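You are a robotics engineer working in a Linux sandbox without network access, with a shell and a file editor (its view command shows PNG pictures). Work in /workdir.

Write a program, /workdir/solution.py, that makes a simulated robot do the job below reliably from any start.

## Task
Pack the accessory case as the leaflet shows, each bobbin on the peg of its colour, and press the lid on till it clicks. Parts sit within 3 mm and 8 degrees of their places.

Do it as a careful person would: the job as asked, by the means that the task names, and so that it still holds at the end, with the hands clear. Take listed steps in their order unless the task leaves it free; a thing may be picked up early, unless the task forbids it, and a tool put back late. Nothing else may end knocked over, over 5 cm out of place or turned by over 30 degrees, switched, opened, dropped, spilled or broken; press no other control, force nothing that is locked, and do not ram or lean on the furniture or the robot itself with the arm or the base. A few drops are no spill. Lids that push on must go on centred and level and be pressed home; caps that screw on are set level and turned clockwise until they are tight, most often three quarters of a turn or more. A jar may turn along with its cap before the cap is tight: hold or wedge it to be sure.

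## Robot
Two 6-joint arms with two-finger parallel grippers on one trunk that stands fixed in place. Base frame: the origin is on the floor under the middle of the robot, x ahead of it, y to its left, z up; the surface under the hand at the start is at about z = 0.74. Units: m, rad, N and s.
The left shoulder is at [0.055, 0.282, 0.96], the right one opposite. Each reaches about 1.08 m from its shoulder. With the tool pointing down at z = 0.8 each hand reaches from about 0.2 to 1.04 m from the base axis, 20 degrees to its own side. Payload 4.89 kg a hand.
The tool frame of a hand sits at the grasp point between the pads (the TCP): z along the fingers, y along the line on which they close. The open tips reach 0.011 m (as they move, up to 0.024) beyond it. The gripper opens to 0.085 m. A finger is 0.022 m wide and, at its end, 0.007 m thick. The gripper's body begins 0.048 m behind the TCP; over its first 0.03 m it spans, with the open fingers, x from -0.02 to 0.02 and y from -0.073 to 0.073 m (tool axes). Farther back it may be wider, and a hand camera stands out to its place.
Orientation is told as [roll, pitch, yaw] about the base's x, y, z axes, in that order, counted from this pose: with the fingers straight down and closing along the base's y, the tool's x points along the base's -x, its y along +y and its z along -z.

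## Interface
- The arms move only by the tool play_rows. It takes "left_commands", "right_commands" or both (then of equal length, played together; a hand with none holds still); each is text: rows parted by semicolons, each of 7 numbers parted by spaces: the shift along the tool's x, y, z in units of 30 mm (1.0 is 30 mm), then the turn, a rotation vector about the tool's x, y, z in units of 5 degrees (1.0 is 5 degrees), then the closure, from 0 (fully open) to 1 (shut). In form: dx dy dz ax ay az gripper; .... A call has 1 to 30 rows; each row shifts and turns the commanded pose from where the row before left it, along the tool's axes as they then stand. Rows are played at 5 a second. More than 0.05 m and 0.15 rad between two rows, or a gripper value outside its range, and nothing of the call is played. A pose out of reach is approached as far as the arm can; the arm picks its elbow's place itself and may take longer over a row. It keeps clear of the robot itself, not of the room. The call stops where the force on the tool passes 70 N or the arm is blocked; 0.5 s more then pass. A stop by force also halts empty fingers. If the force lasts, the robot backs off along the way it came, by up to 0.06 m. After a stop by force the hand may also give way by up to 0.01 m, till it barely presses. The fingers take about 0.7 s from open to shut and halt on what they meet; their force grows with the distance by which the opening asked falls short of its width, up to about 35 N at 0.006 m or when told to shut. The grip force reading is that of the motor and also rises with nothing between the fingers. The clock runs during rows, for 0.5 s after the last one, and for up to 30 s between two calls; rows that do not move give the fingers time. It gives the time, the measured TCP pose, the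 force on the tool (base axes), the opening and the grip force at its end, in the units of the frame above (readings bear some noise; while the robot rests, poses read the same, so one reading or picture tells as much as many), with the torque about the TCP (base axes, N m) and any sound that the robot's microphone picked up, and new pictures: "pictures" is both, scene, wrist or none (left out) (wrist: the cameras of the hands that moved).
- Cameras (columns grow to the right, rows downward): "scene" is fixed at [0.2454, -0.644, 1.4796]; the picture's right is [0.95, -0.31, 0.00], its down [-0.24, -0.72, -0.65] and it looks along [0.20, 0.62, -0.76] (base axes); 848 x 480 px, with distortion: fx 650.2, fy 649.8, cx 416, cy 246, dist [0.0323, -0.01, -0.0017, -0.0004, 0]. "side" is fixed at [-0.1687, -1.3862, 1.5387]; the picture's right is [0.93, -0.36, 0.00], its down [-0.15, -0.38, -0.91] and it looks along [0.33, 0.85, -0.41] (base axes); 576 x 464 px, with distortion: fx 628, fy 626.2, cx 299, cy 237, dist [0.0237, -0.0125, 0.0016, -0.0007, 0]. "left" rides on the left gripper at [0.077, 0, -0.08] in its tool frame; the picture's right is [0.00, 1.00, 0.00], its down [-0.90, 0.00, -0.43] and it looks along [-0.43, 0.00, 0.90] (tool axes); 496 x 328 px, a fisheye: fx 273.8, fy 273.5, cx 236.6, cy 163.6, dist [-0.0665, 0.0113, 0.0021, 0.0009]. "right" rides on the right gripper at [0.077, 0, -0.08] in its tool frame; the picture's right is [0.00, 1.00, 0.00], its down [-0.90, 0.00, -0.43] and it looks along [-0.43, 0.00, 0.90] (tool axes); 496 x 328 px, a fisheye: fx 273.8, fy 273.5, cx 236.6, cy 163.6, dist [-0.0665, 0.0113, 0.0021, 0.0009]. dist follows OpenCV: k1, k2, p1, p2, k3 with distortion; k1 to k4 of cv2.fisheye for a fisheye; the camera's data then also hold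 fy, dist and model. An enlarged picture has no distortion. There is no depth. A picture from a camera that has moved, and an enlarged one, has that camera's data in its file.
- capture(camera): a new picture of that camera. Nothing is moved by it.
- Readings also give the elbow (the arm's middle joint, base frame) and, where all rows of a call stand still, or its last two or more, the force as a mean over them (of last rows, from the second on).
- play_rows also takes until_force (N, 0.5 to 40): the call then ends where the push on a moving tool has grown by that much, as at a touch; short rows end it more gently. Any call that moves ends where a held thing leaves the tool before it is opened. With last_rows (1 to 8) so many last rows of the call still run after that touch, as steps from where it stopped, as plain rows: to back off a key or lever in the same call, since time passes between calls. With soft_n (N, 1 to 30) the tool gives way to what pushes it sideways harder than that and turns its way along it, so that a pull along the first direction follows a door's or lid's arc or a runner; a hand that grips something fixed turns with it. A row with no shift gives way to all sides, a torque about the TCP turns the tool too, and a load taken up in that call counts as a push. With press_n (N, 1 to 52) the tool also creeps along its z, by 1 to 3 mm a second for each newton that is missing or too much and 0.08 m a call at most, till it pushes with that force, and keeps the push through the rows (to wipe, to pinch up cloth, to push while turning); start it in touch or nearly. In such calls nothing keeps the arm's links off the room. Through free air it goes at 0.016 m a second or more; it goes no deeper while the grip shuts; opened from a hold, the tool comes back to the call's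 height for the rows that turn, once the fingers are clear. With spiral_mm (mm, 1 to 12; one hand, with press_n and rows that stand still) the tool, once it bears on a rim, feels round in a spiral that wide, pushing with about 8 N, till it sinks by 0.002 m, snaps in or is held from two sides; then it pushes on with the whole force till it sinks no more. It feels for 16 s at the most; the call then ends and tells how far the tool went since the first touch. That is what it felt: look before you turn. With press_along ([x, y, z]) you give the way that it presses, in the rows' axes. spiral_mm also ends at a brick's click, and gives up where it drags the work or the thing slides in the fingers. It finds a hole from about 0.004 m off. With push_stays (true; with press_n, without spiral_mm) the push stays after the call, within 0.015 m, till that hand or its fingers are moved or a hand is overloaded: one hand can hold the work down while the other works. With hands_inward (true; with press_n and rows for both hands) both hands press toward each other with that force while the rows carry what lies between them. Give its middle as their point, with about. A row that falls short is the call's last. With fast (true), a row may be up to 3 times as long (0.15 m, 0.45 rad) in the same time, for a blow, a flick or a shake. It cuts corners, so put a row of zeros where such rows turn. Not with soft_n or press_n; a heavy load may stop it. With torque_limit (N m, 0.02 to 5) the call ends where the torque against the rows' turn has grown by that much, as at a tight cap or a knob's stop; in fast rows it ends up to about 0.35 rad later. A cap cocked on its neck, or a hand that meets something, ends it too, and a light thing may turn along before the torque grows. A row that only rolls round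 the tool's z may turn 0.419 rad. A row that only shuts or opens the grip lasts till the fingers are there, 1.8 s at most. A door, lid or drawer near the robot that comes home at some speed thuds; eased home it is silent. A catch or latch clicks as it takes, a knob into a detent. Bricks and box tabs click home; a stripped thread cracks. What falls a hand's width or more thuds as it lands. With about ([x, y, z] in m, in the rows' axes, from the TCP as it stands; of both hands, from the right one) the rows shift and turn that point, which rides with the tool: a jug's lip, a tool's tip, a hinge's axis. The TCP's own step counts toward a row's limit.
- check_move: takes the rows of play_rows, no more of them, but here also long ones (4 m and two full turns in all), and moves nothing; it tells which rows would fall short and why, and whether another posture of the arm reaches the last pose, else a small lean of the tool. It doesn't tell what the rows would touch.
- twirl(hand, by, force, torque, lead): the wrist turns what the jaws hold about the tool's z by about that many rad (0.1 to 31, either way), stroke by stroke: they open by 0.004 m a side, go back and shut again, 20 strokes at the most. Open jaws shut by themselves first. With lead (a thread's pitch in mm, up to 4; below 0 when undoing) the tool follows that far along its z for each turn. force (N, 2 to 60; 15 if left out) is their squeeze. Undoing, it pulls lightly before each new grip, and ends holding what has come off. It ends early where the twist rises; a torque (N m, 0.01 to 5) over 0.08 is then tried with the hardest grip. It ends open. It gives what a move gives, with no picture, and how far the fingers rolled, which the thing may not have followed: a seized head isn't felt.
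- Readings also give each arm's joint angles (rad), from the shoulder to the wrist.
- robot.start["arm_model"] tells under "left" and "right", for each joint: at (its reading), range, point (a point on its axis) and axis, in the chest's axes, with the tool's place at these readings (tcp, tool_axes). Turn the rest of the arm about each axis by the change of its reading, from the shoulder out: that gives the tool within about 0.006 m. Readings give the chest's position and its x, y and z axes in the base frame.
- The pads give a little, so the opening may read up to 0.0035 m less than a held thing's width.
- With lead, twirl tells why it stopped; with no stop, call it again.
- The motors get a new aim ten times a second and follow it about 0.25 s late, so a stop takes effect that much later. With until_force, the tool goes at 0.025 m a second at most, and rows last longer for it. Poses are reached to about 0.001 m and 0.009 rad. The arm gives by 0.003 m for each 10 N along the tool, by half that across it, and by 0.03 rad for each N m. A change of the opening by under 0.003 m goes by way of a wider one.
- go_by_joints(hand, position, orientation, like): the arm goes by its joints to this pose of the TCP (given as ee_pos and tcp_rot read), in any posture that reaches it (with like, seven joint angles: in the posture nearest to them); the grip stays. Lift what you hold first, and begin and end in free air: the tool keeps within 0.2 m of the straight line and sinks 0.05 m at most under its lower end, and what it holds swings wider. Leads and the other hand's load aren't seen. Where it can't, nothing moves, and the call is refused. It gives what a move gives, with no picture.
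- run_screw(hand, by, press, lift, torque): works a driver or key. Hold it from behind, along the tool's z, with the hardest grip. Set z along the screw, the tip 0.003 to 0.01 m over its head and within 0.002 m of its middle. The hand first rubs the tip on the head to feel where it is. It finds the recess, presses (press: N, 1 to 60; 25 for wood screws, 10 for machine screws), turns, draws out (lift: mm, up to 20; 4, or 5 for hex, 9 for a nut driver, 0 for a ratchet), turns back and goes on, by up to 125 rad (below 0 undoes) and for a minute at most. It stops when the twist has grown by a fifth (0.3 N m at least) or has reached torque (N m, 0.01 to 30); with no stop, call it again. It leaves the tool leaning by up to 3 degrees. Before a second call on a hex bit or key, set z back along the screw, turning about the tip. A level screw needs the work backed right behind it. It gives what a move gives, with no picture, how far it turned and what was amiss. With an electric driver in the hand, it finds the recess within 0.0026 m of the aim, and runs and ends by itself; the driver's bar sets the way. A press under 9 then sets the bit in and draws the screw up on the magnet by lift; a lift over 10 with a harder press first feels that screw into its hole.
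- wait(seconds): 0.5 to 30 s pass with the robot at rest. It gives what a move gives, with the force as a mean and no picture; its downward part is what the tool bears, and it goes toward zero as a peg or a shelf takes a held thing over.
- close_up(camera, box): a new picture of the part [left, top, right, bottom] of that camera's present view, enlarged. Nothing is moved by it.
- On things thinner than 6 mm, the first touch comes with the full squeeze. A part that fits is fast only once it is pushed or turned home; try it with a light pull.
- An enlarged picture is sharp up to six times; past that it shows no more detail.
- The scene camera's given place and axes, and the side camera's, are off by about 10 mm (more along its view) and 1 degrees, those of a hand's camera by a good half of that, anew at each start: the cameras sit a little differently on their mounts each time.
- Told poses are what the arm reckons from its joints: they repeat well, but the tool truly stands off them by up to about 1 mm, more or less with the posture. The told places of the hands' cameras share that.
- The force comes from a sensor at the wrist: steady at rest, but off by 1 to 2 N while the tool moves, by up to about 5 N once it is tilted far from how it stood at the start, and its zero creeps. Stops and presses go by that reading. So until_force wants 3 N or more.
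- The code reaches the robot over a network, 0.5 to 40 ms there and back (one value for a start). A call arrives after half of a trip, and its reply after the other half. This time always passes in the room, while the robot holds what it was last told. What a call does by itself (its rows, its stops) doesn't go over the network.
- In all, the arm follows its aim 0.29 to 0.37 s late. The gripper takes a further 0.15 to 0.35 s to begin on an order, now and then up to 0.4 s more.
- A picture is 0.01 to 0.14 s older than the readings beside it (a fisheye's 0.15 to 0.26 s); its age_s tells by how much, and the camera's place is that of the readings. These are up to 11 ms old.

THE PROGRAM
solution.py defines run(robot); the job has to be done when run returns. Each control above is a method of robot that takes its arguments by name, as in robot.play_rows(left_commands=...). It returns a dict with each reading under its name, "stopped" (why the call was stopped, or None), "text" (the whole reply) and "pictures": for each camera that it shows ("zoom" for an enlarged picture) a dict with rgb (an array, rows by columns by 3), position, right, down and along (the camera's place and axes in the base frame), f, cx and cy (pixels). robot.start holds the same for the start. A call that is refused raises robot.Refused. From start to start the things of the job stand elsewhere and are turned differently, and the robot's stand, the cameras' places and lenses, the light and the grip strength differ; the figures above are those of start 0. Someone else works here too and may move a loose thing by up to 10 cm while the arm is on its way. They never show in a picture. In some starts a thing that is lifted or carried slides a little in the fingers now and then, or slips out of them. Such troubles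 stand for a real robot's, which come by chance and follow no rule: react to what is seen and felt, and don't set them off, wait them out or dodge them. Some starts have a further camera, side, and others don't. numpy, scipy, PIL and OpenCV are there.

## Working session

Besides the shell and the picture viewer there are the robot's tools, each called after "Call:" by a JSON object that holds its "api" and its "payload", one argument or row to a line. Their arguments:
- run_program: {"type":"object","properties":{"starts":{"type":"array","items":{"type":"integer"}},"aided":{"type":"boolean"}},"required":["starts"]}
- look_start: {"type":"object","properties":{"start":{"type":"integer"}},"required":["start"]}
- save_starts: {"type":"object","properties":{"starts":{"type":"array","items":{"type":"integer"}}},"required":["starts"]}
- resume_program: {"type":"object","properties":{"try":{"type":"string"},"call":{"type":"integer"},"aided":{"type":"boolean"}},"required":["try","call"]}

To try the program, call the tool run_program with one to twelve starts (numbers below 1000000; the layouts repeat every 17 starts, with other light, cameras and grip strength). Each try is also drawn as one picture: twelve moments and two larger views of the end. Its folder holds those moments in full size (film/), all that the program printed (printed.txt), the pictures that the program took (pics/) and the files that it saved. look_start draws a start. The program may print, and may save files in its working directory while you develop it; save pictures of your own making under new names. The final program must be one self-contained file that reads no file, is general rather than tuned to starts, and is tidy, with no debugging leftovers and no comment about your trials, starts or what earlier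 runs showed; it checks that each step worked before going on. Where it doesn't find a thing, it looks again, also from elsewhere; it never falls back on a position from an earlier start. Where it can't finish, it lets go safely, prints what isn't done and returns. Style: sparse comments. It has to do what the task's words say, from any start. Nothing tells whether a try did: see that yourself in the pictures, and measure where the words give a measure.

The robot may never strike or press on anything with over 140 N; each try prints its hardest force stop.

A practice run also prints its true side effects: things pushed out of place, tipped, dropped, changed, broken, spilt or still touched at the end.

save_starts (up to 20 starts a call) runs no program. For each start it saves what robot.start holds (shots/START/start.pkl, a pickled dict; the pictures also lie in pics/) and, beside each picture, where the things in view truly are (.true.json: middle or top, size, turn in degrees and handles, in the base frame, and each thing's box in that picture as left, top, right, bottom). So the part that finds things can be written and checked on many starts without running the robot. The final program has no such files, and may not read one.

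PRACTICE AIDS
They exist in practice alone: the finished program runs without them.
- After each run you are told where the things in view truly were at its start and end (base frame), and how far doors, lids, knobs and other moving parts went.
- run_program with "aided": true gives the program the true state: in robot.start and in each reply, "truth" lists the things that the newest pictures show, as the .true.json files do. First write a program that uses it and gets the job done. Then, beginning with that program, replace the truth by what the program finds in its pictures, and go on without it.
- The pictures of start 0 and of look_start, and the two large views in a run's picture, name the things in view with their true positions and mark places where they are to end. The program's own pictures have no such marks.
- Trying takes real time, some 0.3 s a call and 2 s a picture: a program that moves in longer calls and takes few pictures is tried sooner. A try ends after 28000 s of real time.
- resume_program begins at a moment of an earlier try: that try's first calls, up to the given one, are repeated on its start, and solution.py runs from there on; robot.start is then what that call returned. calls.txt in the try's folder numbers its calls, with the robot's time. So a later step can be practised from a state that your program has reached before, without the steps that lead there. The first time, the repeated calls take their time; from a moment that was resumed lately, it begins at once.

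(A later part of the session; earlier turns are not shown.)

```bash
cd /workdir && cat src/c_things.py src/d_room.py
```

```text
# ---------------------------------------------------------------- the things of the job

TABLE, BOARD = -28, -15
RING_X, RING_YS = -6, (12, 48, 84)
POST_X, POST_YS = -130, (-20, 40, 100)
POCKETS = [ring(22.7, -1.2, 44, 72, n=24),
           pocket(44, (-94.7, 3), (-71.2, 10.6), (-21.4, 10.6)),
           pocket(-6, (-87.7, 8.6), (-28.4, 8.6)),
           pocket(-48, (-9.7, 10.6), (57.6, 10.6)),
           pocket(-48, (-100.7, 4.7), (-74, 6.7), (-23.4, 6.7))]
CASE = Shape(marks=[*((outline, True) for outline in POCKETS),
                    *((ring(r, 0, RING_X, y), r > 10) for y in RING_YS for r in (9, 13.95))],
             step=2.5)
INSERT = Shape((block((-71.8, 71.8), (-106.8, 106.8), (-6, 0)), None), step=20)
PEGS = Shape(*((lathe((2.75, 0), (2.75, 9), x=RING_X, y=y, n=8), None) for y in RING_YS),
             (lathe((2.75, 0), (2.75, 12), x=44, y=16, n=8), None),
             (lathe((7.2, 0), (6.2, 10), (4.5, 12.8), x=-48, y=84, n=12), None), step=20)
BENCH = Shape((block((-195, 105), (-310, 310), (TABLE, BOARD)), None),
              (block((-75, 75), (-110, 110), (BOARD, -6)), None),
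              *((lathe((7, BOARD), (7, -7), x=POST_X, y=y, n=12), None) for y in POST_YS),
              *((block((46, 74), (y - 5, y + 5), (BOARD, -11)), None) for y in (232, 268)), step=50)
FITTINGS = Shape(*((lathe((2.5, -7), (2.5, 0), x=POST_X, y=y, n=8), None) for y in POST_YS),
                 *((block((x - 2.5, x + 2.5), (y - 5, y + 5), (BOARD, -7)), None)
                   for x in (48.8, 71.2) for y in (232, 268)), step=20)
PAGE = np.array([(0, 210, 0), (0, -210, 0), (145, -210, 265), (145, 210, 265)], float)
LEAFLET = Shape((np.vstack([PAGE, PAGE[:2] + 190 * X]), None), step=8)
STAND = Shape((block((-100, 205), (-550, 550), (700, 805)), None), step=200)

HERE = np.eye(4)
PAD_PLACES = list(itertools.product((0, -6, 6), (3, 4.5, 6, 9)))


def fingertip(width):
    """How far the tips reach beyond the TCP, in mm."""
    return np.sqrt(57.15 ** 2 - (width / 2 - 5.7) ** 2) - 32.85


@cache
def pads(width, step=1.5):
    tip, arc = fingertip(width), np.linspace(0, 90, 4) * DEG
    profile = [*zip(7 + 4 * np.cos(arc), tip - 4 + 4 * np.sin(arc)), (11, tip - 37.5)]
    pad = np.array([(s * x, width / 2 + y, z) for x, z in profile for y in (0, 6.5) for s in (1, -1)])
    return Shape((pad, 'black'), (pad * [1, -1, 1], 'black'), step=step)


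@cache
def fingers(width):
    y, tip = width / 2, fingertip(width)
    back = np.vstack([block((-7, 7), (y + 6, y + 10), (tip - 42, tip - 5)),
                      block((-7, 7), (y + 6, y + 14), (tip - 42, tip - 9))])
    return Shape(*pads(width).solids, (back, None), (back * [1, -1, 1], None), step=6)


@cache
def palm(width):
    y, tip = width / 2, fingertip(width)
    link = np.vstack([block((-18, 18), (y + 1, y + 29), (tip - 50, tip - 42)),
                      block((-20, 20), (y / 2, 73), (-95, -50))])
    return Shape((link, None), (link * [1, -1, 1], None),
                 (block((-20, 20), (-45, 45), (-95, -48)), None),
                 (lathe((38, -150), (38, -85), n=10), None),
                 (block((-56, -32), (-17, 17), (-120, -78)), None), step=22)


CAMERA_BOX = Shape((block((55, 97), (-19, 19), (-120, -78)), None), step=14)


@cache
def hand_points(width, spare):
    """Points on the fingers, shut to the width and opened by spare, and on the rest of the hand."""
    wide = min(width + spare, 85)
    tips = [fingers(w) for w in {width, wide}]
    outline = np.vstack([*(shape.corners for shape in tips), *(thinned(shape.skin, 6 * MM) for shape in tips)])
    return outline, thinned(np.vstack([palm(wide).corners, palm(wide).skin, CAMERA_BOX.skin]), 12 * MM)


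class Part:
    """A loose thing: its model, its seat in the case and the ways it can be held and can lie.

    holds are (point, closing axis, width in mm); rests are its own axes that can point up;
    entry is the height over the seat at which it first meets the case.
    """

    def __init__(self, name, shape, colour, seat, entry, holds, rests, flip=None, is_round=True,
                 body=None):
        self.name, self.shape, self.colour, self.seat = name, shape, colour, seat
        self.entry, self.holds, self.is_round = entry * MM, holds, is_round
        self.body = body or shape
        self.flips = [HERE] if flip is None else [HERE, spin(flip, np.pi)]
        self.rests = [F[:3, :3] @ up for up in rests for F in self.flips]
        self.at, self.is_sharp = None, False

    def twins(self, T):
        """Poses that look the same as T."""
        if not self.is_round:
            return np.array([T @ F for F in self.flips])
        count = 24
        if abs(T[2, 2]) < 0.999:
            T = T @ spin(Z, np.arctan2(T[2, 1], T[2, 0]))
            count = 24 if abs(T[2, 2]) > 0.8 else 2
        return np.array([T @ F @ spin(Z, 2 * np.pi * k / count)
                         for F in self.flips for k in range(count)])

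    def nearest(self, goal, T):
        """The twin of the goal that is the least turn away from T."""
        options = [goal @ F for F in self.flips]
        if self.is_round:
            options = [pose(G[:3, 3], (swing(T[:3, 2], G[:3, 2]) @ T)[:3, :3]) for G in options]
        return min(options, key=lambda G: norm(difference(G, T)[3:]))

    def apart(self, A, B):
        """Shift and turn between two poses, whichever twins they are."""
        step = difference(self.nearest(A, B), B)
        return norm(step[:3]), norm(step[3:])

    def righting(self, T):
        """The turn that brings T to the nearest way of lying."""
        up = T[2, :3]
        rests = [np.r_[norm(r[:2]) * unit(up[:2] + 1e-9), r[2]] for r in self.rests]
        rest = max(rests if self.is_round else self.rests, key=lambda r: r @ up)
        return rotvec(swing(T[:3, :3] @ rest, Z))

    @cached_property
    def grasps(self):
        """Tool poses in the part's frame, their widths (mm) and how poor each hold is."""
        found = []
        for (point, closing, width), side, turn, (across, depth) in itertools.product(
                self.holds, (1, -1), np.arange(24) * 15 * DEG, PAD_PLACES):
            z = spin(closing, turn)[:3, :3] @ np.roll(closing, 1)
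            R = np.c_[np.cross(side * closing, z), side * closing, z]
            tool = pose((np.array(point) - R @ (across, 0, fingertip(width) - depth)) * MM, R)
            points = carry(tool, np.vstack([fingers(width + 3).skin, palm(width + 3).skin]))
            points = points[norm(points - self.body.middle, axis=1) < self.body.radius + MM]
            if self.body.distance(points).min(initial=1) > 0.6 * MM:
                found.append((tool, width, 1.5 / depth + 0.03 * abs(across) + 0.005 * width))
        return tuple(map(np.array, zip(*found)))

    @cached_property
    def templates(self):
        """For each way it may face a camera: the turn, and pixels with their cues and weights."""
        shape, found = self.shape, []
        blank = View(dict(rgb=np.zeros((201, 201, 3)), f=300, cx=100, cy=100), HERE, 1)
        count = int(2 * np.pi * shape.radius / (4.5 * MM))
        for polar in (np.arange(9) + 0.5) * 20 * DEG:
            around = 1 if self.is_round else round(16 * np.sin(polar))
            for k in range(around):
                toward = (spin(Z, 2 * np.pi * k / around) @ spin(Y, polar))[:3, 2]
                if (self.flips[-1][:3, :3] @ toward - toward) @ (0.01, 0.1, 1) > 1e-6:
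                    continue
                T = pose(0.3 * Z) @ swing(toward, -Z)
                edges, _ = visible_edges(blank, shape, T, (), 80)
                spots = visible_spots(blank, shape, T, (), 40)
                cues = np.array([8 + CUES.index(shape.colours[int(i)]) for i in spots[:, 6]])
                spots, cues = spots[cues > 8], cues[cues > 8]
                share = np.bincount(cues)[cues] ** -0.5
                weights = np.r_[np.full(len(edges), 0.6 / len(edges)), 0.4 * share / max(share.sum(), 1)]
                for turn in np.arange(count) * 2 * np.pi / count:
                    U = spin(Z, turn) @ T
                    pixels = blank.project(carry(U, np.vstack([edges[:, :3], spots[:, :3]]))) - 100
                    along = edges[:, 3:6] @ U[:2, :3].T
                    bins = np.round(np.arctan2(along[:, 1], along[:, 0]) * 8 / np.pi).astype(int) % 8
                    found.append((U[:3, :3], np.r_[bins, cues], *pixels.round().astype(int).T, weights))
        return found


CUES = [None, 'white', 'black', *HUES]


def at_mm(*place, turn=(0, 0, 0)):
    return pose(np.array(place) * MM, turn)


def bobbin(colour, y):
    shape = Shape((lathe((10.25, -5.8), (10.25, -4.75)), colour),
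                  (lathe((9.65, -4.75), (9.65, 4.75)), colour),
                  (lathe((10.25, 4.75), (10.25, 5.8)), colour),
                  (lathe((3.58, 5.8), (3.58, 5.82), n=16), None),
                  (lathe((3.58, -5.8), (3.58, -5.82), n=16), None))
    return Part(f'{colour} bobbin', shape, colour, at_mm(RING_X, y, 5.85), 9,
                [((0, 0, 0.5), Y, 20)], [Z, X], flip=X)


def packing_list(ring_ys):
    """The parts in the leaflet's order; ring_ys tells where the ring of each colour is."""
    dropper = Shape((lathe((10.03, -35.5), (10.03, -27.7)), 'yellow'),
                    (lathe((10.03, -27.7), (10.03, 0.4)), 'white'),
                    (lathe((10.03, 0.4), (10.03, 9.5), (6, 14.5)), 'yellow'),
                    (lathe((6, 14.5), (6, 20.3), (2, 35.5)), 'red'))
    stopper = Shape((lathe((15.2, -8.5), (16, -7.7), (16, -5.3), (15.2, -4.5)), 'white'),
                    (lathe((6.93, -4.5), (6.93, 7.7), (6.25, 8.5)), 'white'),
                    (lathe((3.05, 8.5), (3.05, 8.52), n=16), 'black'),
                    (lathe((3.05, -8.5), (3.05, -8.52), n=16), 'black'))
    tape = Shape((lathe((20.5, -8.5), (22, -7), (22, 7), (20.5, 8.5), n=40), 'purple'),
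                 (lathe((17.05, 8.5), (17.05, 8.6)), 'white'), step=2)
    tube = Shape((lathe((7.2, -29), (8, -28.2), (8, 28.2), (7.2, 29)), 'green'))
    brush = Shape((block((-38, 11.8), (-6, 6), (-7.45, 7.45), 2.5), 'orange'),
                  (block((11.8, 20.7), (-4.4, 4.4), (-5, 5)), None),
                  (block((20.7, 38), (-3.6, 3.6), (-5, 5)), 'black'))
    slide = Shape((block((-33.1, 33.1), (-10.05, 10.05), (-8.3, -0.85)), 'white'),
                  (block((-5.8, 5.8), (-9.3, 9.3), (-0.85, 8.3)), None),
                  (block((-22, 22), (-3.85, 3.85), (-0.85, -0.83)), None),
                  (block((-22, 22), (-3.85, 3.85), (-8.32, -8.3)), None))
    thimble = Shape((lathe((9.4, -9.75), (9.4, -7.85)), 'orange'),
                    (lathe((8.6, -7.85), (7.4, 7.05), (5, 9.75)), 'orange'))
    quarter = 90 * DEG
    return [
        Part('oil dropper', dropper, 'yellow', at_mm(44, -57.8, 4, turn=X * quarter), 6,
             [((0, 0, -12), Y, 20), ((0, 0, -3), Y, 20)], [Z, X]),
        Part('spool stopper', stopper, 'white', at_mm(44, 16, 8.5), 12,
             [((0, 0, 3), Y, 14), ((0, 0, -6.5), Y, 32)], [Z, -Z, unit(np.array([0.82, 0, -0.57]))]),
        Part('tape measure', tape, 'purple', at_mm(44, 72, 2.5), 6,
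             [((0, 0, 3), Y, 44), ((0, 0, -3), Y, 44)], [Z, X, -Z]),
        *(bobbin(colour, ring_ys[colour]) for colour in ('yellow', 'blue', 'red')),
        Part('needle tube', tube, 'green', at_mm(-6, -58, 2, turn=X * quarter), 6,
             [((0, 0, 0), Y, 16)], [X, Z], flip=X),
        Part('cleaning brush', brush, 'orange', at_mm(-48, -62, 1.5, turn=-Z * quarter), 6,
             [((-8, 0, 3.5), Y, 12), ((-8, 0, -3.5), Y, 12), ((-8, 0, 0), Z, 15), ((0, 0, 0), X, 76)],
             [Z, Y], flip=X, is_round=False),
        Part('buttonhole slide', slide, 'white', at_mm(-48, 24, 2.3, turn=Z * quarter), 6,
             [((0, 0, 4.5), Y, 19), ((0, 0, -4.5), X, 66), ((0, 0, 0), Z, 17)],
             [Z, Y, -Z], flip=Z, is_round=False),
        Part('copper thimble', thimble, 'orange', at_mm(-48, 84, 9.75), 13,
             [((0, 0, 0), Y, 17)], [Z, unit(np.array([1, 0, -0.12])), -Z])]


def case_lid():
    handle = (block((-27.9, 27.9), (-6.9, 6.9), (-7, 7), 2.9), 'teal')
    body = Shape(handle, (block((-110, 110), (-75, 75), (-42, -7)), None), step=4)
    return Part('case lid', Shape(handle), 'teal', at_mm(0, 0, 36, turn=Z * 90 * DEG), 6,
                [((0, 0, 0.5), Y, 14)], [Z], flip=Z, is_round=False, body=body)


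# ---------------------------------------------------------------- what stands where

class Room:
    """Height maps, 1 mm a cell: of the bare ground, and of all that a hand must keep off."""

    CORNER, CELLS = np.array([-0.75, -0.85]), (1400, 1750)

    def __init__(self):
        self.ground = np.full(self.CELLS, TABLE * MM, 'f4')
        self.draw(self.ground, BENCH, HERE)
        self.draw(self.ground, INSERT, HERE)
        for outline in POCKETS:
            cells = np.stack(self.cells(outline * MM)[::-1], 1).astype('i4')
            cv2.fillPoly(self.ground, [cells], -6 * MM)
            cv2.polylines(self.ground, [cells], True, -6 * MM, 2)
        self.fixed = self.ground.copy()
        for shape in (INSERT, PEGS, FITTINGS):
            self.draw(self.fixed, shape, HERE)
        self.leaflet, self.things, self.widened = [], [], {}
        self.heights = np.full_like(self.fixed, (TABLE + PAGE[:, 2].max()) * MM)

    def cells(self, points):
        index = np.rint((points[..., :2] - self.CORNER) / MM).astype(int)
        return tuple(np.clip(index[..., k], 0, self.CELLS[k] - 1) for k in (0, 1))

    def draw(self, heights, shape, T, grown=0.0):
        for (corners, _), planes in zip(shape.solids, shape.planes):
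            (i0, i1), (j0, j1) = ((max(k.min() - 8, 0), k.max() + 8)
                                  for k in self.cells(carry(T, corners * MM)))
            window = heights[i0:i1, j0:j1]
            x, y = self.CORNER[:, None, None] + (np.indices(window.shape).T + (i0, j0)).T * MM
            top, bottom = np.full(window.shape, 9.0), np.full(window.shape, -9.0)
            for a, b, c, d in planes @ inv(T):
                z = (grown - a * x - b * y - d) / (c if abs(c) > 1e-6 else 1e-6)
                if c > -1e-6:
                    top = np.minimum(top, z)
                else:
                    bottom = np.maximum(bottom, z)
            np.maximum(window, np.where(bottom <= top, top, -9), out=window)

    def refresh(self, without=None):
        self.heights, self.widened = self.fixed.copy(), {}
        for thing in self.things:
            if thing is not without and thing.at is not None:
                self.draw(self.heights, thing.body, thing.at, 0 if thing.is_sharp else 3 * MM)

    def room_under(self, points, margin):
        """The least height of the points over all that is within margin (mm) of them."""
        if margin not in self.widened:
            self.widened[margin] = cv2.dilate(self.heights, np.ones((2 * margin + 1,) * 2, 'u1'))
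        return (points[..., 2] - self.widened[margin][self.cells(points)]).min(-1)

    def gap(self, part, T):
        """How far the part would float over the ground."""
        points = carry(T, part.body.skin)
        return np.partition(points[:, 2] - self.ground[self.cells(points)], 3)[3]

    def blockers(self, without=None):
        return self.leaflet + [(thing.shape, thing.at) for thing in self.things
                               if thing is not without and thing.at is not None]

    def free_spots(self):
        """Open places on the board, the roomiest first."""
        free = np.abs(self.heights - BOARD * MM) < 0.1 * MM
        space = cv2.distanceTransform(free.astype('u1'), cv2.DIST_L2, 3)
        for _ in range(3):
            i, j = np.unravel_index(space.argmax(), space.shape)
            if space[i, j] > 25:
                yield self.CORNER + np.array([i, j]) * MM
            cv2.circle(space, (int(j), int(i)), 90, 0, -1)


def spread(tools, points):
    return points @ tools[:, :3, :3].transpose(0, 2, 1) + tools[:, None, :3, 3]


# ---------------------------------------------------------------- finding things

def find_case(view):
    """Finds the pattern of the case's pockets in the view and fits the case to it."""
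    cell, half = 3 * MM, 110
    middle = view.on_level(view.size / 2, 0)
    x, y = (np.indices((2 * half + 1,) * 2) - half) * cell
    picture = read(view.smooth.min(2), view.project(middle + np.dstack([x, y, 0 * x])))
    best = (0.0, None)
    for turn in np.arange(120) * 3 * DEG:
        pattern = np.full((91, 91), 0.6, 'f4')
        for outline, shade in [(BENCH.solids[1][0], 0.2), (INSERT.solids[0][0], 1),
                               *((outline, 0.2) for outline in POCKETS)]:
            corners = (carry(spin(Z, turn), outline * MM)[:, 1::-1] / cell + 45) * 16
            cv2.fillConvexPoly(pattern, cv2.convexHull(corners.astype('i4')), shade, shift=4)
        scores = cv2.matchTemplate(picture, cv2.blur(pattern, (2, 2), anchor=(0, 0)), cv2.TM_CCOEFF_NORMED)
        _, score, _, (j, i) = cv2.minMaxLoc(scores)
        if score > best[0]:
            best = score, pose(middle + (i + 45 - half, j + 45 - half, 0) * np.full(3, cell), Z * turn)
    return Fit([view], CASE, best[1], (6, 6, 4, 3, 2, 1, 1, 0.5), most=500, prior=belief(best[1], 0.03, 0.1))


def white_balance(view):
    """Gains that make the board round the case, and the insert, grey."""
    border = np.vstack([block(np.arange(-60, 61, 10), (-118, -105, 105, 118), (-5,)),
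                        block((-85, -68, 20, 68, 85), np.arange(-100, 101, 10), (-5,))])
    samples = read(view.rgb, view.project(border * MM)[None])[0] + 1.0
    samples = samples[samples.max(1) <= max(245, np.median(samples.max(1)))]
    return 1 / np.median(samples / samples.mean(1, keepdims=True), axis=0)


def ring_colours(views):
    colours = ('yellow', 'blue', 'red')
    fits = {(colour, y): sum(read(view.mask(colour), view.project(ring(11.5, 0, RING_X, y) * MM)[None]).mean()
                             for view in views) for colour in colours for y in RING_YS}
    order = max(itertools.permutations(RING_YS), key=lambda ys: sum(map(fits.get, zip(colours, ys))))
    return dict(zip(colours, order))


def find_leaflet(views):
    """The leaflet's pose, from the step from white paper to what is around it; None if unseen."""
    up = unit(PAGE[3] - PAGE[0])
    sides = [(y * Y, -up) for y in np.linspace(-190, 190, 14)]
    sides += [(s * 210 * Y + h * up, s * Y) for s in (1, -1) for h in np.linspace(15, 150, 7)]
    inner, outer = (np.array([p + k * 9 * out for p, out in sides]) * MM for k in (-1, 1))
    places = block(np.arange(90, 400, 7), np.arange(-400, 400, 10), (TABLE,)) * MM
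    papers = [cv2.dilate(view.smooth.min(2), np.ones((3, 3), 'u1')) for view in views]
    best = (0.0, None)
    for turn in np.arange(-45, 46, 2.5) * DEG:
        score = 0
        for view, paper in zip(views, papers):
            a, b = (places[:, None] + carry(spin(Z, turn), points) for points in (inner, outer))
            step = read(paper, view.project(a)) / (read(paper, view.project(b)) + 0.01)
            score = score + (ramp(step, 1.1, 1.6) * view.within(b)).mean(1) / len(views)
        if score.max() > best[0]:
            best = score.max(), pose(places[score.argmax()], Z * turn)
    if best[0] < 0.4:
        return None
    return Fit(views, LEAFLET, best[1], (8, 5, 3), prior=belief(best[1], (0.01, 0.01, 1e-4), (1e-3, 1e-3, 0.03))).T


def likely_places(view, part, room):
    """Points where the view shows something of the part's colour, the strongest first."""
    level = (BOARD + 5) * MM + (part.body.radius > 0.1) * 0.04
    scale = MM / view.pixel_size(view.on_level(view.size / 2, level))
    shrink = min(1.0, 0.7 / scale)
    cue = view.mask(part.colour)
    if part.colour == 'white':
        grey = cv2.resize(view.tones[..., 0], None, fx=shrink, fy=shrink, interpolation=cv2.INTER_AREA)
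        around = cv2.medianBlur(((grey + 2) * 100).astype('u1'), 2 * int(25 * scale * shrink) + 1)
        around = cv2.resize(around.astype('f4') / 100 - 2, view.size)
        cue = cue * ramp(np.abs(view.tones[..., 0] - around), 0.04, 0.2)
    cue = cv2.resize(cue, None, fx=shrink, fy=shrink, interpolation=cv2.INTER_AREA)
    cue = cv2.GaussianBlur(cue, (0, 0), 0.4 * part.shape.radius / MM * scale * shrink)
    peaks = (cue == cv2.dilate(cue, np.ones((9, 9), 'u1'))) & (cue > 0.06)
    points = view.on_level((np.argwhere(peaks)[:, ::-1] + 0.5) / shrink - 0.5, level)
    strengths = cue[peaks]
    for thing in room.things:
        if thing is not part and thing.at is not None:
            strengths[thing.shape.hides(carry(inv(thing.at), points), carry(inv(thing.at), view.eye))] *= 0.3
    if part.colour in ('white', 'teal'):
        strengths[(np.abs(points[:, :2]) < (0.085, 0.12)).all(1)] *= 0.3
    shown = view.shows(points + 0.01 * Z, room.leaflet)
    return [(strength, point) for strength, point in zip(strengths[shown], points[shown])]


def guesses(view, part, point, room, count):
    """The poses near a point whose templates suit the view best."""
    reach = int(part.shape.radius / MM) + 3
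    slack = reach * 2 // 3
    patch = view.patch(point, reach + slack)
    gx, gy = (cv2.Sobel(patch.tones, -1, *order, scale=0.25) for order in ((1, 0), (0, 1)))
    way = (gx + 1j * gy) ** 2
    strength = ramp(np.sqrt(np.abs(way).sum(2)), 0.02, 0.12)
    way = np.angle(way.sum(2)) / 2
    cues = [cv2.dilate((strength * np.sin(way - k * np.pi / 8) ** 6).astype('f4'), np.ones((2, 2), 'u1'))
            for k in range(8)]
    cues += [patch.mask(colour) if colour in part.shape.colours else cues[0] for colour in CUES]
    windows = np.lib.stride_tricks.sliding_window_view(np.array(cues), (2 * slack + 1,) * 2, (1, 2))
    ranked = []
    for R, channels, columns, rows, weights in part.templates:
        scores = np.tensordot(weights.astype('f4'), windows[channels, rows + reach, columns + reach], 1)
        ranked.append((scores.max(), patch.camera[:3, :3] @ R, np.unravel_index(scores.argmax(), scores.shape)))
    ranked.sort(key=lambda entry: -entry[0])
    ranked = [(score - 0.08 * norm(part.righting(pose(turn=R))), R, at) for score, R, at in ranked[:150]]
    chosen = []
    for _, R, (row, column) in sorted(ranked, key=lambda entry: -entry[0]):
        T = pose(point, R)
        for _ in range(3):
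            T[:3, 3] = patch.on_level(np.array([column, row]) + reach, T[2, 3] - room.gap(part, T))
        if all(np.greater(part.apart(T, other), (6 * MM, 28 * DEG)).any() for other in chosen):
            chosen.append(T)
        if len(chosen) == count:
            break
    return chosen


def settle(views, part, T, room, others, reaches):
    """Fits the part, leaning on the ground and on a level rest where these are borne out."""
    fit = Fit(views, part.shape, T, reaches, others, belief(T, (0.02, 0.02, 0.006), 0.3))
    for reach in (1, 0.5):
        gap, righting = room.gap(part, fit.T), part.righting(fit.T)
        grounded, level = abs(gap) < 5 * MM, norm(righting) < 7 * DEG
        rested = nudged(fit.T, np.r_[-Z * gap * grounded, righting * level])
        lean = DEG if level else 0.3
        prior = belief(rested, (0.02, 0.02, MM if grounded else 0.006), (lean, lean, 0.3))
        fit = Fit(views, part.shape, fit.T, (reach, reach), others, prior)
    return fit


Sighting = namedtuple('Sighting', 'merit T')


def sight(views, part, room, places=3):
    """The best sighting of the part in any of the views."""
    others = room.blockers(part) + [(INSERT, HERE)]
    leads = [(*lead, view) for view in views for lead in likely_places(view, part, room)]
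    best, tried = Sighting(0.0, None), []
    for _, point, view in sorted(leads, key=lambda lead: -lead[0]):
        if len(tried) >= places or best.merit > 0.75:
            break
        if any(norm(point - other) < part.shape.radius for other in tried):
            continue
        tried.append(point)
        view = min((v for v in views if v.shows(point[None] + 0.01 * Z)[0]), default=view,
                   key=lambda v: np.abs(v.project(point) - v.size / 2).max())
        for T in guesses(view, part, point, room, 5):
            fit = settle([view], part, T, room, others, (3, 2, 2, 1.5, 1))
            best = max(best, Sighting(merit(fit, part, room), fit.T), key=lambda s: s.merit)
    return best


def merit(fit, part, room):
    """The fit's score, less for a pose that floats, leans or is mostly hidden."""
    shown = max(view.shows(carry(fit.T, part.shape.skin[::9]), room.blockers(part)).mean()
                for view in fit.views)
    floating = ramp(abs(room.gap(part, fit.T)), 6 * MM, 30 * MM)
    return (fit.score * ramp(shown, 0.2, 0.7) * (1 - 0.7 * floating)
            - 0.08 * norm(part.righting(fit.T)))
```

```bash
cd /workdir && cat src/e_arm.py src/f_plan.py src/g_job.py
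```

```text
# ---------------------------------------------------------------- an arm and its camera

DOWN = pose(turn=np.diag([-1.0, 1.0, -1.0]))
MOUNT = pose((0.077, 0, -0.08), np.array([(0, 1, 0), (-0.9026, 0, -0.4305), (-0.4305, 0, 0.9026)]).T)
SURFACE = 0.74
OPEN = 85


def line(A, B, pace=0.04, wind=0.0):
    """Poses from A to B, a row apart and slower at both ends; wind adds to the tool's roll."""
    shift, tilt = (B - A)[:3, 3], rotvec(swing(A[:3, 2], B[:3, 2]))
    roll = rotvec(inv(pose(turn=tilt) @ A) @ B)[2] + wind
    need = max(norm(shift) / pace, (norm(tilt) + abs(roll)) / 0.14)
    count = int(np.ceil(need)) + 2 if need > 1e-6 else 0
    steps = np.array([min(i + 1, count - i, 3) for i in range(count)])
    return [nudged(A, np.r_[shift, tilt] * t) @ spin(Z, roll * t) for t in steps.cumsum() / steps.sum()]


def hand_eye(shots, hand_view, width, frame):
    """The camera's mount and the case's pose, from (view of the case, tool pose) and a view of the fingers."""
    sightings = []

    def note(fit, tool, turn_error):
        if fit.score < 0.4:
            raise Setback('the camera could not be calibrated')
        errors = inv(fit.information + np.eye(6)) + np.diag(np.repeat((3e-4, turn_error), 3) ** 2)
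        sightings.append((tool, inv(fit.views[0].camera) @ fit.T, inv(np.linalg.cholesky(errors))))

    def misfit(guess):
        mount, case = nudged(MOUNT, guess[:6]), nudged(HERE, guess[6:])
        terms = [weight @ difference(tool @ mount @ seen, HERE if tool is HERE else case)
                 for tool, seen, weight in sightings]
        return np.concatenate([*terms, guess[:6] / np.repeat((0.01, 0.015), 3), rotvec(frame @ case)[:2] / 0.002])

    for view, tool in shots:
        note(find_case(view), tool, 2e-3)
    guess = least_squares(misfit, np.zeros(12), x_scale=1e-3).x
    view = View(hand_view.picture, nudged(MOUNT, guess[:6]), hand_view.balance)
    fits = [Fit([view], pads(width), T, (4, 3, 2, 1, 1, 0.5), most=400, prior=belief(T, (0.003, 0.003, 0.01), 0.02))
            for T in (raised(HERE, dz * MM) for dz in range(-25, 26, 5))]
    note(max(fits, key=lambda fit: fit.score), HERE, 4e-3)
    guess = least_squares(misfit, guess, x_scale=1e-3).x
    return nudged(MOUNT, guess[:6]), nudged(HERE, guess[6:])


class Arm:
    """Moves one hand and takes its pictures. Finger openings are in mm."""

    def __init__(self, robot, side, room):
        self.robot, self.side, self.room = robot, side, room
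        self.sign = 1 if side == 'left' else -1
        self.lens = robot.start['pictures'][side]
        self.shoulder = np.add(robot.start['chest position'], robot.start['arm_model'][side]['point'][0])
        self.case = pose((0.55, 0, SURFACE - TABLE * MM))
        self.mount, self.balance, self.is_calibrated = MOUNT, np.ones(3), False
        self.opening, self.load, self.reply, self.failures = OPEN, None, robot.start, []
        self.aim = self.tool = self.reading()

    def reading(self):
        turn = Rotation.from_euler('xyz', self.reply[f'{self.side}_tcp_rot']).as_matrix()
        return inv(self.case) @ pose(self.reply[f'{self.side}_ee_pos'], turn) @ DOWN

    @property
    def width(self):
        return self.reply[f'{self.side}_width'] / MM

    def set_case(self, case):
        change = inv(case) @ self.case
        self.case, self.aim, self.tool = case, change @ self.aim, change @ self.tool

    def posture(self, tools):
        """For each tool pose: how strained the arm is (1 at its limits), the roll and the wrist."""
        T = self.case @ tools
        y, z = T[:, :3, 1], T[:, :3, 2]
        hub = T[:, :3, 3] - 0.242 * z - self.shoulder
        offset, out = -0.134 * self.sign, norm(hub[:, :2], axis=1)
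        heading = np.arctan2(hub[:, 1], hub[:, 0]) - np.arcsin(offset / np.maximum(out, 0.135))
        across = np.c_[-np.sin(heading), np.cos(heading), 0 * heading]
        link = unit(np.cross(z, across))
        wrist = hub - 0.1 * link - offset * across
        span = norm(wrist, axis=1)
        roll = np.arctan2((y * link).sum(1), (y * np.cross(link, z)).sum(1))
        strain = np.max([(span - 0.7) / 0.1, (0.3 - span) / 0.1, (0.3 - out) / 0.1,
                         (np.abs(roll) - 2.6) / 0.35, (np.abs((z * across).sum(1)) - 0.8) / 0.13], axis=0)
        joints = np.stack([hub, hub - 0.1 * link, wrist], 1) + self.shoulder
        return np.maximum(strain, 0), roll, carry(inv(self.case), joints)

    def effort(self, tools):
        """A cost for holding each pose; infinite if out of reach or if the wrist lacks room."""
        strain, _, joints = self.posture(tools)
        return np.where((strain < 1) & (self.room.room_under(joints, 55) > 0.07), 0.6 * strain ** 2, np.inf)

    def shunned(self, tools):
        """A cost for being like a pose that has failed."""
        costs = np.zeros(len(tools))
        for tool, cost in self.failures:
            alike = ((norm(tools[:, :3, 3] - tool[:3, 3], axis=1) < 0.02)
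                     & (norm(tools[:, :3, :3] - tool[:3, :3], axis=(1, 2)) < 0.5))
            costs[alike] += cost
        return costs

    def is_free(self, tools):
        """Whether the hand and its load pass well over everything."""
        points = np.vstack(hand_points(round(self.width), 0))
        if self.load:
            part, held = self.load
            points = np.vstack([points, carry(held, thinned(part.body.skin, 6 * MM))])
        return self.room.room_under(spread(tools, points), 10) > 6 * MM

    def routes(self, start, goal):
        """Clear paths that rise, cross over and sink, the lowest and shortest first."""
        for detour, rise in itertools.product((False, True), (0, 0.02, 0.05, 0.1, 0.16, 0.23, 0.3)):
            top = max(start[2, 3], goal[2, 3]) + rise
            up, over = raised(start, top - start[2, 3]), raised(goal, top - goal[2, 3])
            corner = pose(Z * top) @ DOWN if detour else up
            for wind in (0, 2 * np.pi, -2 * np.pi):
                crossing = [up, *line(up, corner), *line(corner, over, wind=wind)]
                path = [*line(start, up), *crossing[1:], *line(over, goal)] or [goal]
                tools = np.array(path)
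                strain, roll, _ = self.posture(tools)
                if np.abs(np.diff(roll)).max(initial=0) > 1 or not np.isfinite(self.effort(tools[2:])).all():
                    continue
                between = [B for A, C in itertools.pairwise(crossing) for B in (line(A, C) or [C])]
                if self.is_free(np.array([up, *between])).all():
                    yield path

    def rows(self, path):
        steps = [inv(A) @ B for A, B in itertools.pairwise([self.aim, *path])]
        rows = [(*step[:3, 3] / 0.03, *rotvec(step) / (5 * DEG), 1 - self.opening / OPEN) for step in steps]
        return {f'{self.side}_commands': ';'.join(' '.join(f'{v:.5f}' for v in row) for row in rows)}

    def can_follow(self, path):
        sample = [path[i] for i in np.linspace(0, len(path) - 1, min(len(path), 30)).round().astype(int)]
        try:
            return 'every row is in reach' in self.robot.check_move(**self.rows(sample))['text']
        except self.robot.Refused:
            return False

    def take(self, reply):
        before = self.reading()
        self.reply = reply
        self.tool = nudged(self.tool, difference(self.reading(), before))

    def play(self, path, still=0, **options):
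        """Leads the tool through the poses; tells why it stopped short, or None."""
        path = [*path, *[path[-1] if path else self.aim] * still]
        for first in range(0, len(path), 30):
            part = path[first:first + 30]
            self.take(self.robot.play_rows(**self.rows(part), **options))
            self.aim, why = part[-1], self.reply['stopped']
            miss = difference(self.tool, self.aim)
            if not why and (norm(miss[:3]) > 0.015 or norm(miss[3:]) > 0.08):
                why = 'the arm fell short'
            if why or 'press_n' in options:
                self.aim = self.tool
            if why:
                return why
        return None

    def move(self, path, still=3):
        why = self.play(path, still)
        if why:
            raise Setback(why)

    def travel(self, goal, still=3):
        for path in itertools.islice(self.routes(self.aim, goal), 4):
            if self.can_follow(path):
                return self.move(path, still)
        raise Setback('there is no clear way')

    def feel(self, goal, pace, force=5):
        """Goes straight to the goal, or until the hand meets something."""
        count = int(np.ceil(norm((goal - self.aim)[:3, 3]) / pace))
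        step = difference(goal, self.aim)
        return self.play([nudged(self.aim, step * (k + 1) / count) for k in range(count)], until_force=force)

    def grip(self, opening):
        self.opening = float(np.clip(opening, 0, OPEN))
        self.play([], still=3)

    def park(self):
        goal = inv(self.case) @ pose((0.46, 0.53 * self.sign, SURFACE + 0.33)) @ DOWN
        if norm((goal - self.aim)[:3, 3]) > 0.03:
            self.travel(goal, still=0)

    def picture(self, box):
        picture = self.robot.close_up(camera=self.side, box=[int(v) for v in box])['pictures']['zoom']
        axes = Rotation.from_matrix(np.stack([picture[key] for key in ('right', 'down', 'along')], 1))
        self.aim = self.tool = inv(self.case) @ pose(picture['position'], axes.as_matrix()) @ inv(MOUNT)
        hand = [(shape(round(self.width)), self.tool) for shape in (fingers, palm)]
        return View(picture, self.tool @ self.mount, self.balance, hand)

    def zoom(self, point, radius):
        """An enlarged picture of the ball round a point."""
        lens = self.lens
        ray = carry(inv(self.tool @ self.mount), point)
        off = angle(unit(ray), Z)
        bent = off * np.polyval([*lens['dist'][::-1], 1], off ** 2)
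        size = np.array(lens['rgb'].shape[1::-1])
        middle = np.clip((lens['cx'], lens['cy']) + lens['f'] * bent * unit(ray[:2]), 20, size - 20)
        half = np.clip(lens['f'] * radius / norm(ray), 30, 190)
        return self.picture([*np.maximum(middle - half, 0), *np.minimum(middle + half, size)])

    def viewpoints(self, point, distance, earlier=(), yaws=range(0, 360, 15), leans=(14, 0, -16)):
        """Tool poses from which the camera sees the point, and their costs.

        Poses close by are cheap, those that see it as the earlier views did are dear.
        """
        ahead = self.mount[:3, 3] + distance * spin(Y, -14 * DEG)[:3, 2]
        tools = np.array([pose(point, Z * yaw * DEG) @ DOWN @ spin(Y, lean * DEG) @ pose(-ahead)
                          for yaw in yaws for lean in leans])
        eyes = (tools @ self.mount)[:, :3, 3]
        sights = unit(eyes - point)
        costs = self.effort(tools) + 2 * (1 - sights[:, 2]) + np.where(self.is_free(tools), 0, np.inf)
        costs += [0.3 * norm(difference(tool, self.aim)[3:]) for tool in tools]
        for view in earlier:
            costs += 3 * np.exp(-(norm(sights - unit(view.eye - point), axis=1) / 0.45) ** 2)
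        for shape, place in self.room.leaflet:
            costs += 3 * shape.hides(carry(inv(place), eyes), carry(inv(place), point))
        return tools, costs

    def look(self, point, radius, distance, **choice):
        tools, costs = self.viewpoints(point, distance, **choice)
        for k in np.argsort(costs)[:6]:
            if np.isfinite(costs[k]):
                with contextlib.suppress(Setback):
                    self.opening = OPEN if self.load is None else self.opening
                    self.travel(tools[k])
                    return self.zoom(point, radius)
        raise Setback('there is no place to look from')

    def calibrate(self):
        """Finds how the camera truly sits and where the case is; gives the views of the case."""
        shots = [(self.look(np.zeros(3), 0.14, 0.37, yaws=yaw + np.array([0, 15, -15]), leans=(0, -10)),
                  self.tool) for yaw in (0, 75, -75)]
        self.mount, case = hand_eye(shots, self.picture((80, 130, 400, 328)), round(self.width), self.case)
        self.set_case(self.case @ case)
        views = [View(view.picture, inv(case) @ tool @ self.mount, self.balance) for view, tool in shots]
        self.balance, self.is_calibrated = white_balance(views[0]), True
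        return [View(view.picture, view.camera, self.balance) for view in views]
# ---------------------------------------------------------------- choosing how to hold and carry

SPARE, RELEASE = 14, 7
STAND_OFF, HOVER, LEAST_ROOM, MOST_DROP = 0.07, 0.032, 0.7 * MM, 3 * MM
Move = namedtuple('Move', 'arm lying grasp width target')


def backed(tool, by=STAND_OFF):
    return tool @ pose(-Z * by)


def tightness(room, tools, width, placing):
    """A cost for how little room the hand has in each pose; infinite where it doesn't fit."""
    tips, body = hand_points(width, RELEASE if placing else SPARE)
    costs = np.full(len(tools), np.inf)
    for rows in np.array_split(np.arange(len(tools)), len(tools) // 1000 + 1):
        points = spread(tools[rows], tips)
        lack = LEAST_ROOM - room.room_under(points, 1)
        fits = lack < (MOST_DROP if placing else 0)
        rows, points, lack = rows[fits], points[fits], lack[fits]
        drop = np.maximum(lack, 0)
        near, wide = (room.room_under(points, margin) + drop for margin in (3, 8))
        above = room.room_under(spread(tools[rows], body), 10)
        cost = (200 * drop + (0.1 if placing else 0.6) * ramp(lack, -2 * MM, 0) + 0.8 * ramp(near, 0, -3 * MM)
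                + 0.25 * ramp(wide, 0, -3 * MM) + 0.4 * ramp(above, 12 * MM, 4 * MM))
        costs[rows] = np.where(above > 4 * MM, cost, np.inf)
    return costs


def pose_costs(room, arms, tools, widths, placing):
    """For each arm and tool pose, how poor that pose is for picking or for placing."""
    tilt = np.arccos(np.clip(-tools[:, 2, 2], -1, 1))
    costs = np.full((len(arms), len(tools)), np.inf)
    rows = np.flatnonzero(tilt < 68 * DEG)
    for cost, arm in zip(costs, arms):
        cost[rows] = arm.effort(tools[rows]) + arm.effort(backed(tools[rows])) + arm.shunned(tools[rows])
    for width in np.unique(widths):
        rows = np.isfinite(costs).any(0) & (widths == width)
        costs[:, rows] += tightness(room, tools[rows], int(width), placing)
    if placing:
        eyes = (tools @ MOUNT)[:, :3, 3] - tools[:, :3, 3]
        costs += 0.15 * (unit(tools[:, :2, 3]) * eyes[:, :2]).sum(1) / 0.077 + 0.15
    return costs + (1.5 if placing else 0.6) * tilt ** 2


def grasp_costs(room, arms, part, T, placing):
    """Costs by arm, grasp and twin of the part's pose."""
    grasps, widths, _ = part.grasps
    tools = part.twins(T)[None] @ grasps[:, None]
    costs = pose_costs(room, arms, tools.reshape(-1, 4, 4), widths.repeat(tools.shape[1]), placing)
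    return costs.reshape(len(arms), *tools.shape[:2])


def stages(room, part):
    """Poses in which the part can be put down on the board to be taken anew."""
    found = []
    for spot, up in itertools.product(room.free_spots(), part.rests):
        for turn in np.arange(1 if part.is_round and abs(up[2]) > 0.99 else 8) * 45 * DEG:
            T = pose((*spot, 0), Z * turn) @ swing(up, Z)
            T = raised(T, BOARD * MM - carry(T, part.body.corners)[:, 2].min())
            if (room.room_under(carry(T, part.body.skin), 4) > -MM
                    and all(np.greater(part.apart(T, other), (0.01, 0.1)).any() for other in found)):
                found.append(T)
    return found


def approach_is_free(room, tool, width, placing):
    tools = np.array([backed(tool, by) for by in np.arange(0, STAND_OFF, 0.006)])
    return np.isfinite(tightness(room, tools, width, placing)).all()


def moves(room, arms, part, penalties):
    """Next moves for the part, the best first: to its seat, or to a stage on the way there."""
    grasps, widths, poor = part.grasps
    picks = grasp_costs(room, arms, part, part.at, False) + np.array(penalties)[:, None, None]
    seats = grasp_costs(room, arms, part, part.seat, True).min(2) + poor
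    targets, totals = [part.seat], [picks + seats[..., None]]
    if totals[0].min() > 3.5:
        targets += stages(room, part)
        tables = [grasp_costs(room, arms, part, T, False).min(2) for T in targets[1:]]
        direct = [(table + seats).min() + 2 for table in tables]
        for table, onward in zip(tables, direct):
            onward = min(onward, *((table + other + poor).min() + 2 + rest for other, rest in zip(tables, direct)))
            totals.append(picks + (table + poor + onward)[..., None])
    totals, twins = np.array(totals), part.twins(part.at)
    for index in np.argsort(totals, axis=None)[:300]:
        target, arm, grasp, twin = np.unravel_index(index, totals.shape)
        tool = twins[twin] @ grasps[grasp]
        if (np.isfinite(totals.flat[index]) and np.isfinite(arms[arm].shunned(tool[None])[0])
                and approach_is_free(room, tool, int(widths[grasp]), False)):
            yield Move(arms[arm], twins[twin], grasps[grasp], int(widths[grasp]), targets[target])
# ---------------------------------------------------------------- the job

TILES = [(-150, -110), (70, -110), (70, 100), (70, 310), (-150, 310), (-150, 100), (-70, -290)]
OUTER_TILES = [(-150, -450), (70, -450), (150, -250), (150, 0), (150, 250), (70, 500), (-150, 500)]
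GOOD, FAIR = 0.7, 0.45
ATTEMPTS = 10


class Job:
    def __init__(self, robot):
        self.room = Room()
        self.arms = [Arm(robot, side, self.room) for side in ('left', 'right')]
        self.arm, self.parts, self.lid = self.arms[0], [], case_lid()

    def use(self, arm):
        if arm is not self.arm:
            self.arm.park()
            self.arm = arm
        if not arm.is_calibrated:
            arm.calibrate()
        return arm

    def look(self, point, radius, distance, earlier=()):
        self.room.refresh()
        arm = min(self.arms, key=lambda arm: arm.viewpoints(point, distance, earlier)[1].min()
                  + (arm is not self.arm))
        view = self.use(arm).look(point, radius, distance, earlier=earlier)
        view.blockers = [*view.blockers, *self.room.leaflet]
        return view

    def look_at_tile(self, tile, earlier=()):
        return self.look(np.array([*tile, BOARD]) * MM, 0.15, 0.33, earlier)

    def locate_case(self):
        arm = self.arm
        for x, y in ((0, 0), (0, 0.2), (0, -0.2), (0.15, 0), (-0.15, 0)):
            with contextlib.suppress(Setback):
                fit = find_case(arm.look(np.array([x, y, 0]), 0.3, 0.42, yaws=[0], leans=[-10]))
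                if fit.score > FAIR:
                    arm.set_case(arm.case @ nudged(fit.T, np.r_[0, 0, 0, rotvec(swing(fit.T[:3, 2], Z))]))
                    return arm.calibrate()
        raise Setback('the case was not found')

    def locate_leaflet(self):
        views = []
        for y in (0, 0.15, -0.15):
            with contextlib.suppress(Setback):
                views.append(self.arm.look(np.array([0.2, y, 0.03]), 0.3, 0.45, yaws=[0, 20, -20], leans=[-25]))
                place = find_leaflet(views[-1:])
                if place is not None:
                    return place
        raise Setback('the leaflet was not found')

    def survey(self):
        room, (first, second) = self.room, self.arms
        second.park()
        self.parts = packing_list(ring_colours(self.locate_case()))
        second.set_case(first.case)
        room.leaflet = [(LEAFLET, self.locate_leaflet())]
        room.draw(room.fixed, *room.leaflet[0], 5 * MM)
        room.draw(room.fixed, STAND, inv(first.case))
        room.things = [self.lid, *self.parts]
        views = [self.look_at_tile(tile) for tile in TILES]
        for part in sorted(room.things, key=lambda part: (part.colour == 'white', -part.body.radius)):
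            found = sight(views, part, room)
            if found.merit > FAIR:
                part.at = found.T
        for part in room.things:
            if part.at is None:
                self.find(part)
```

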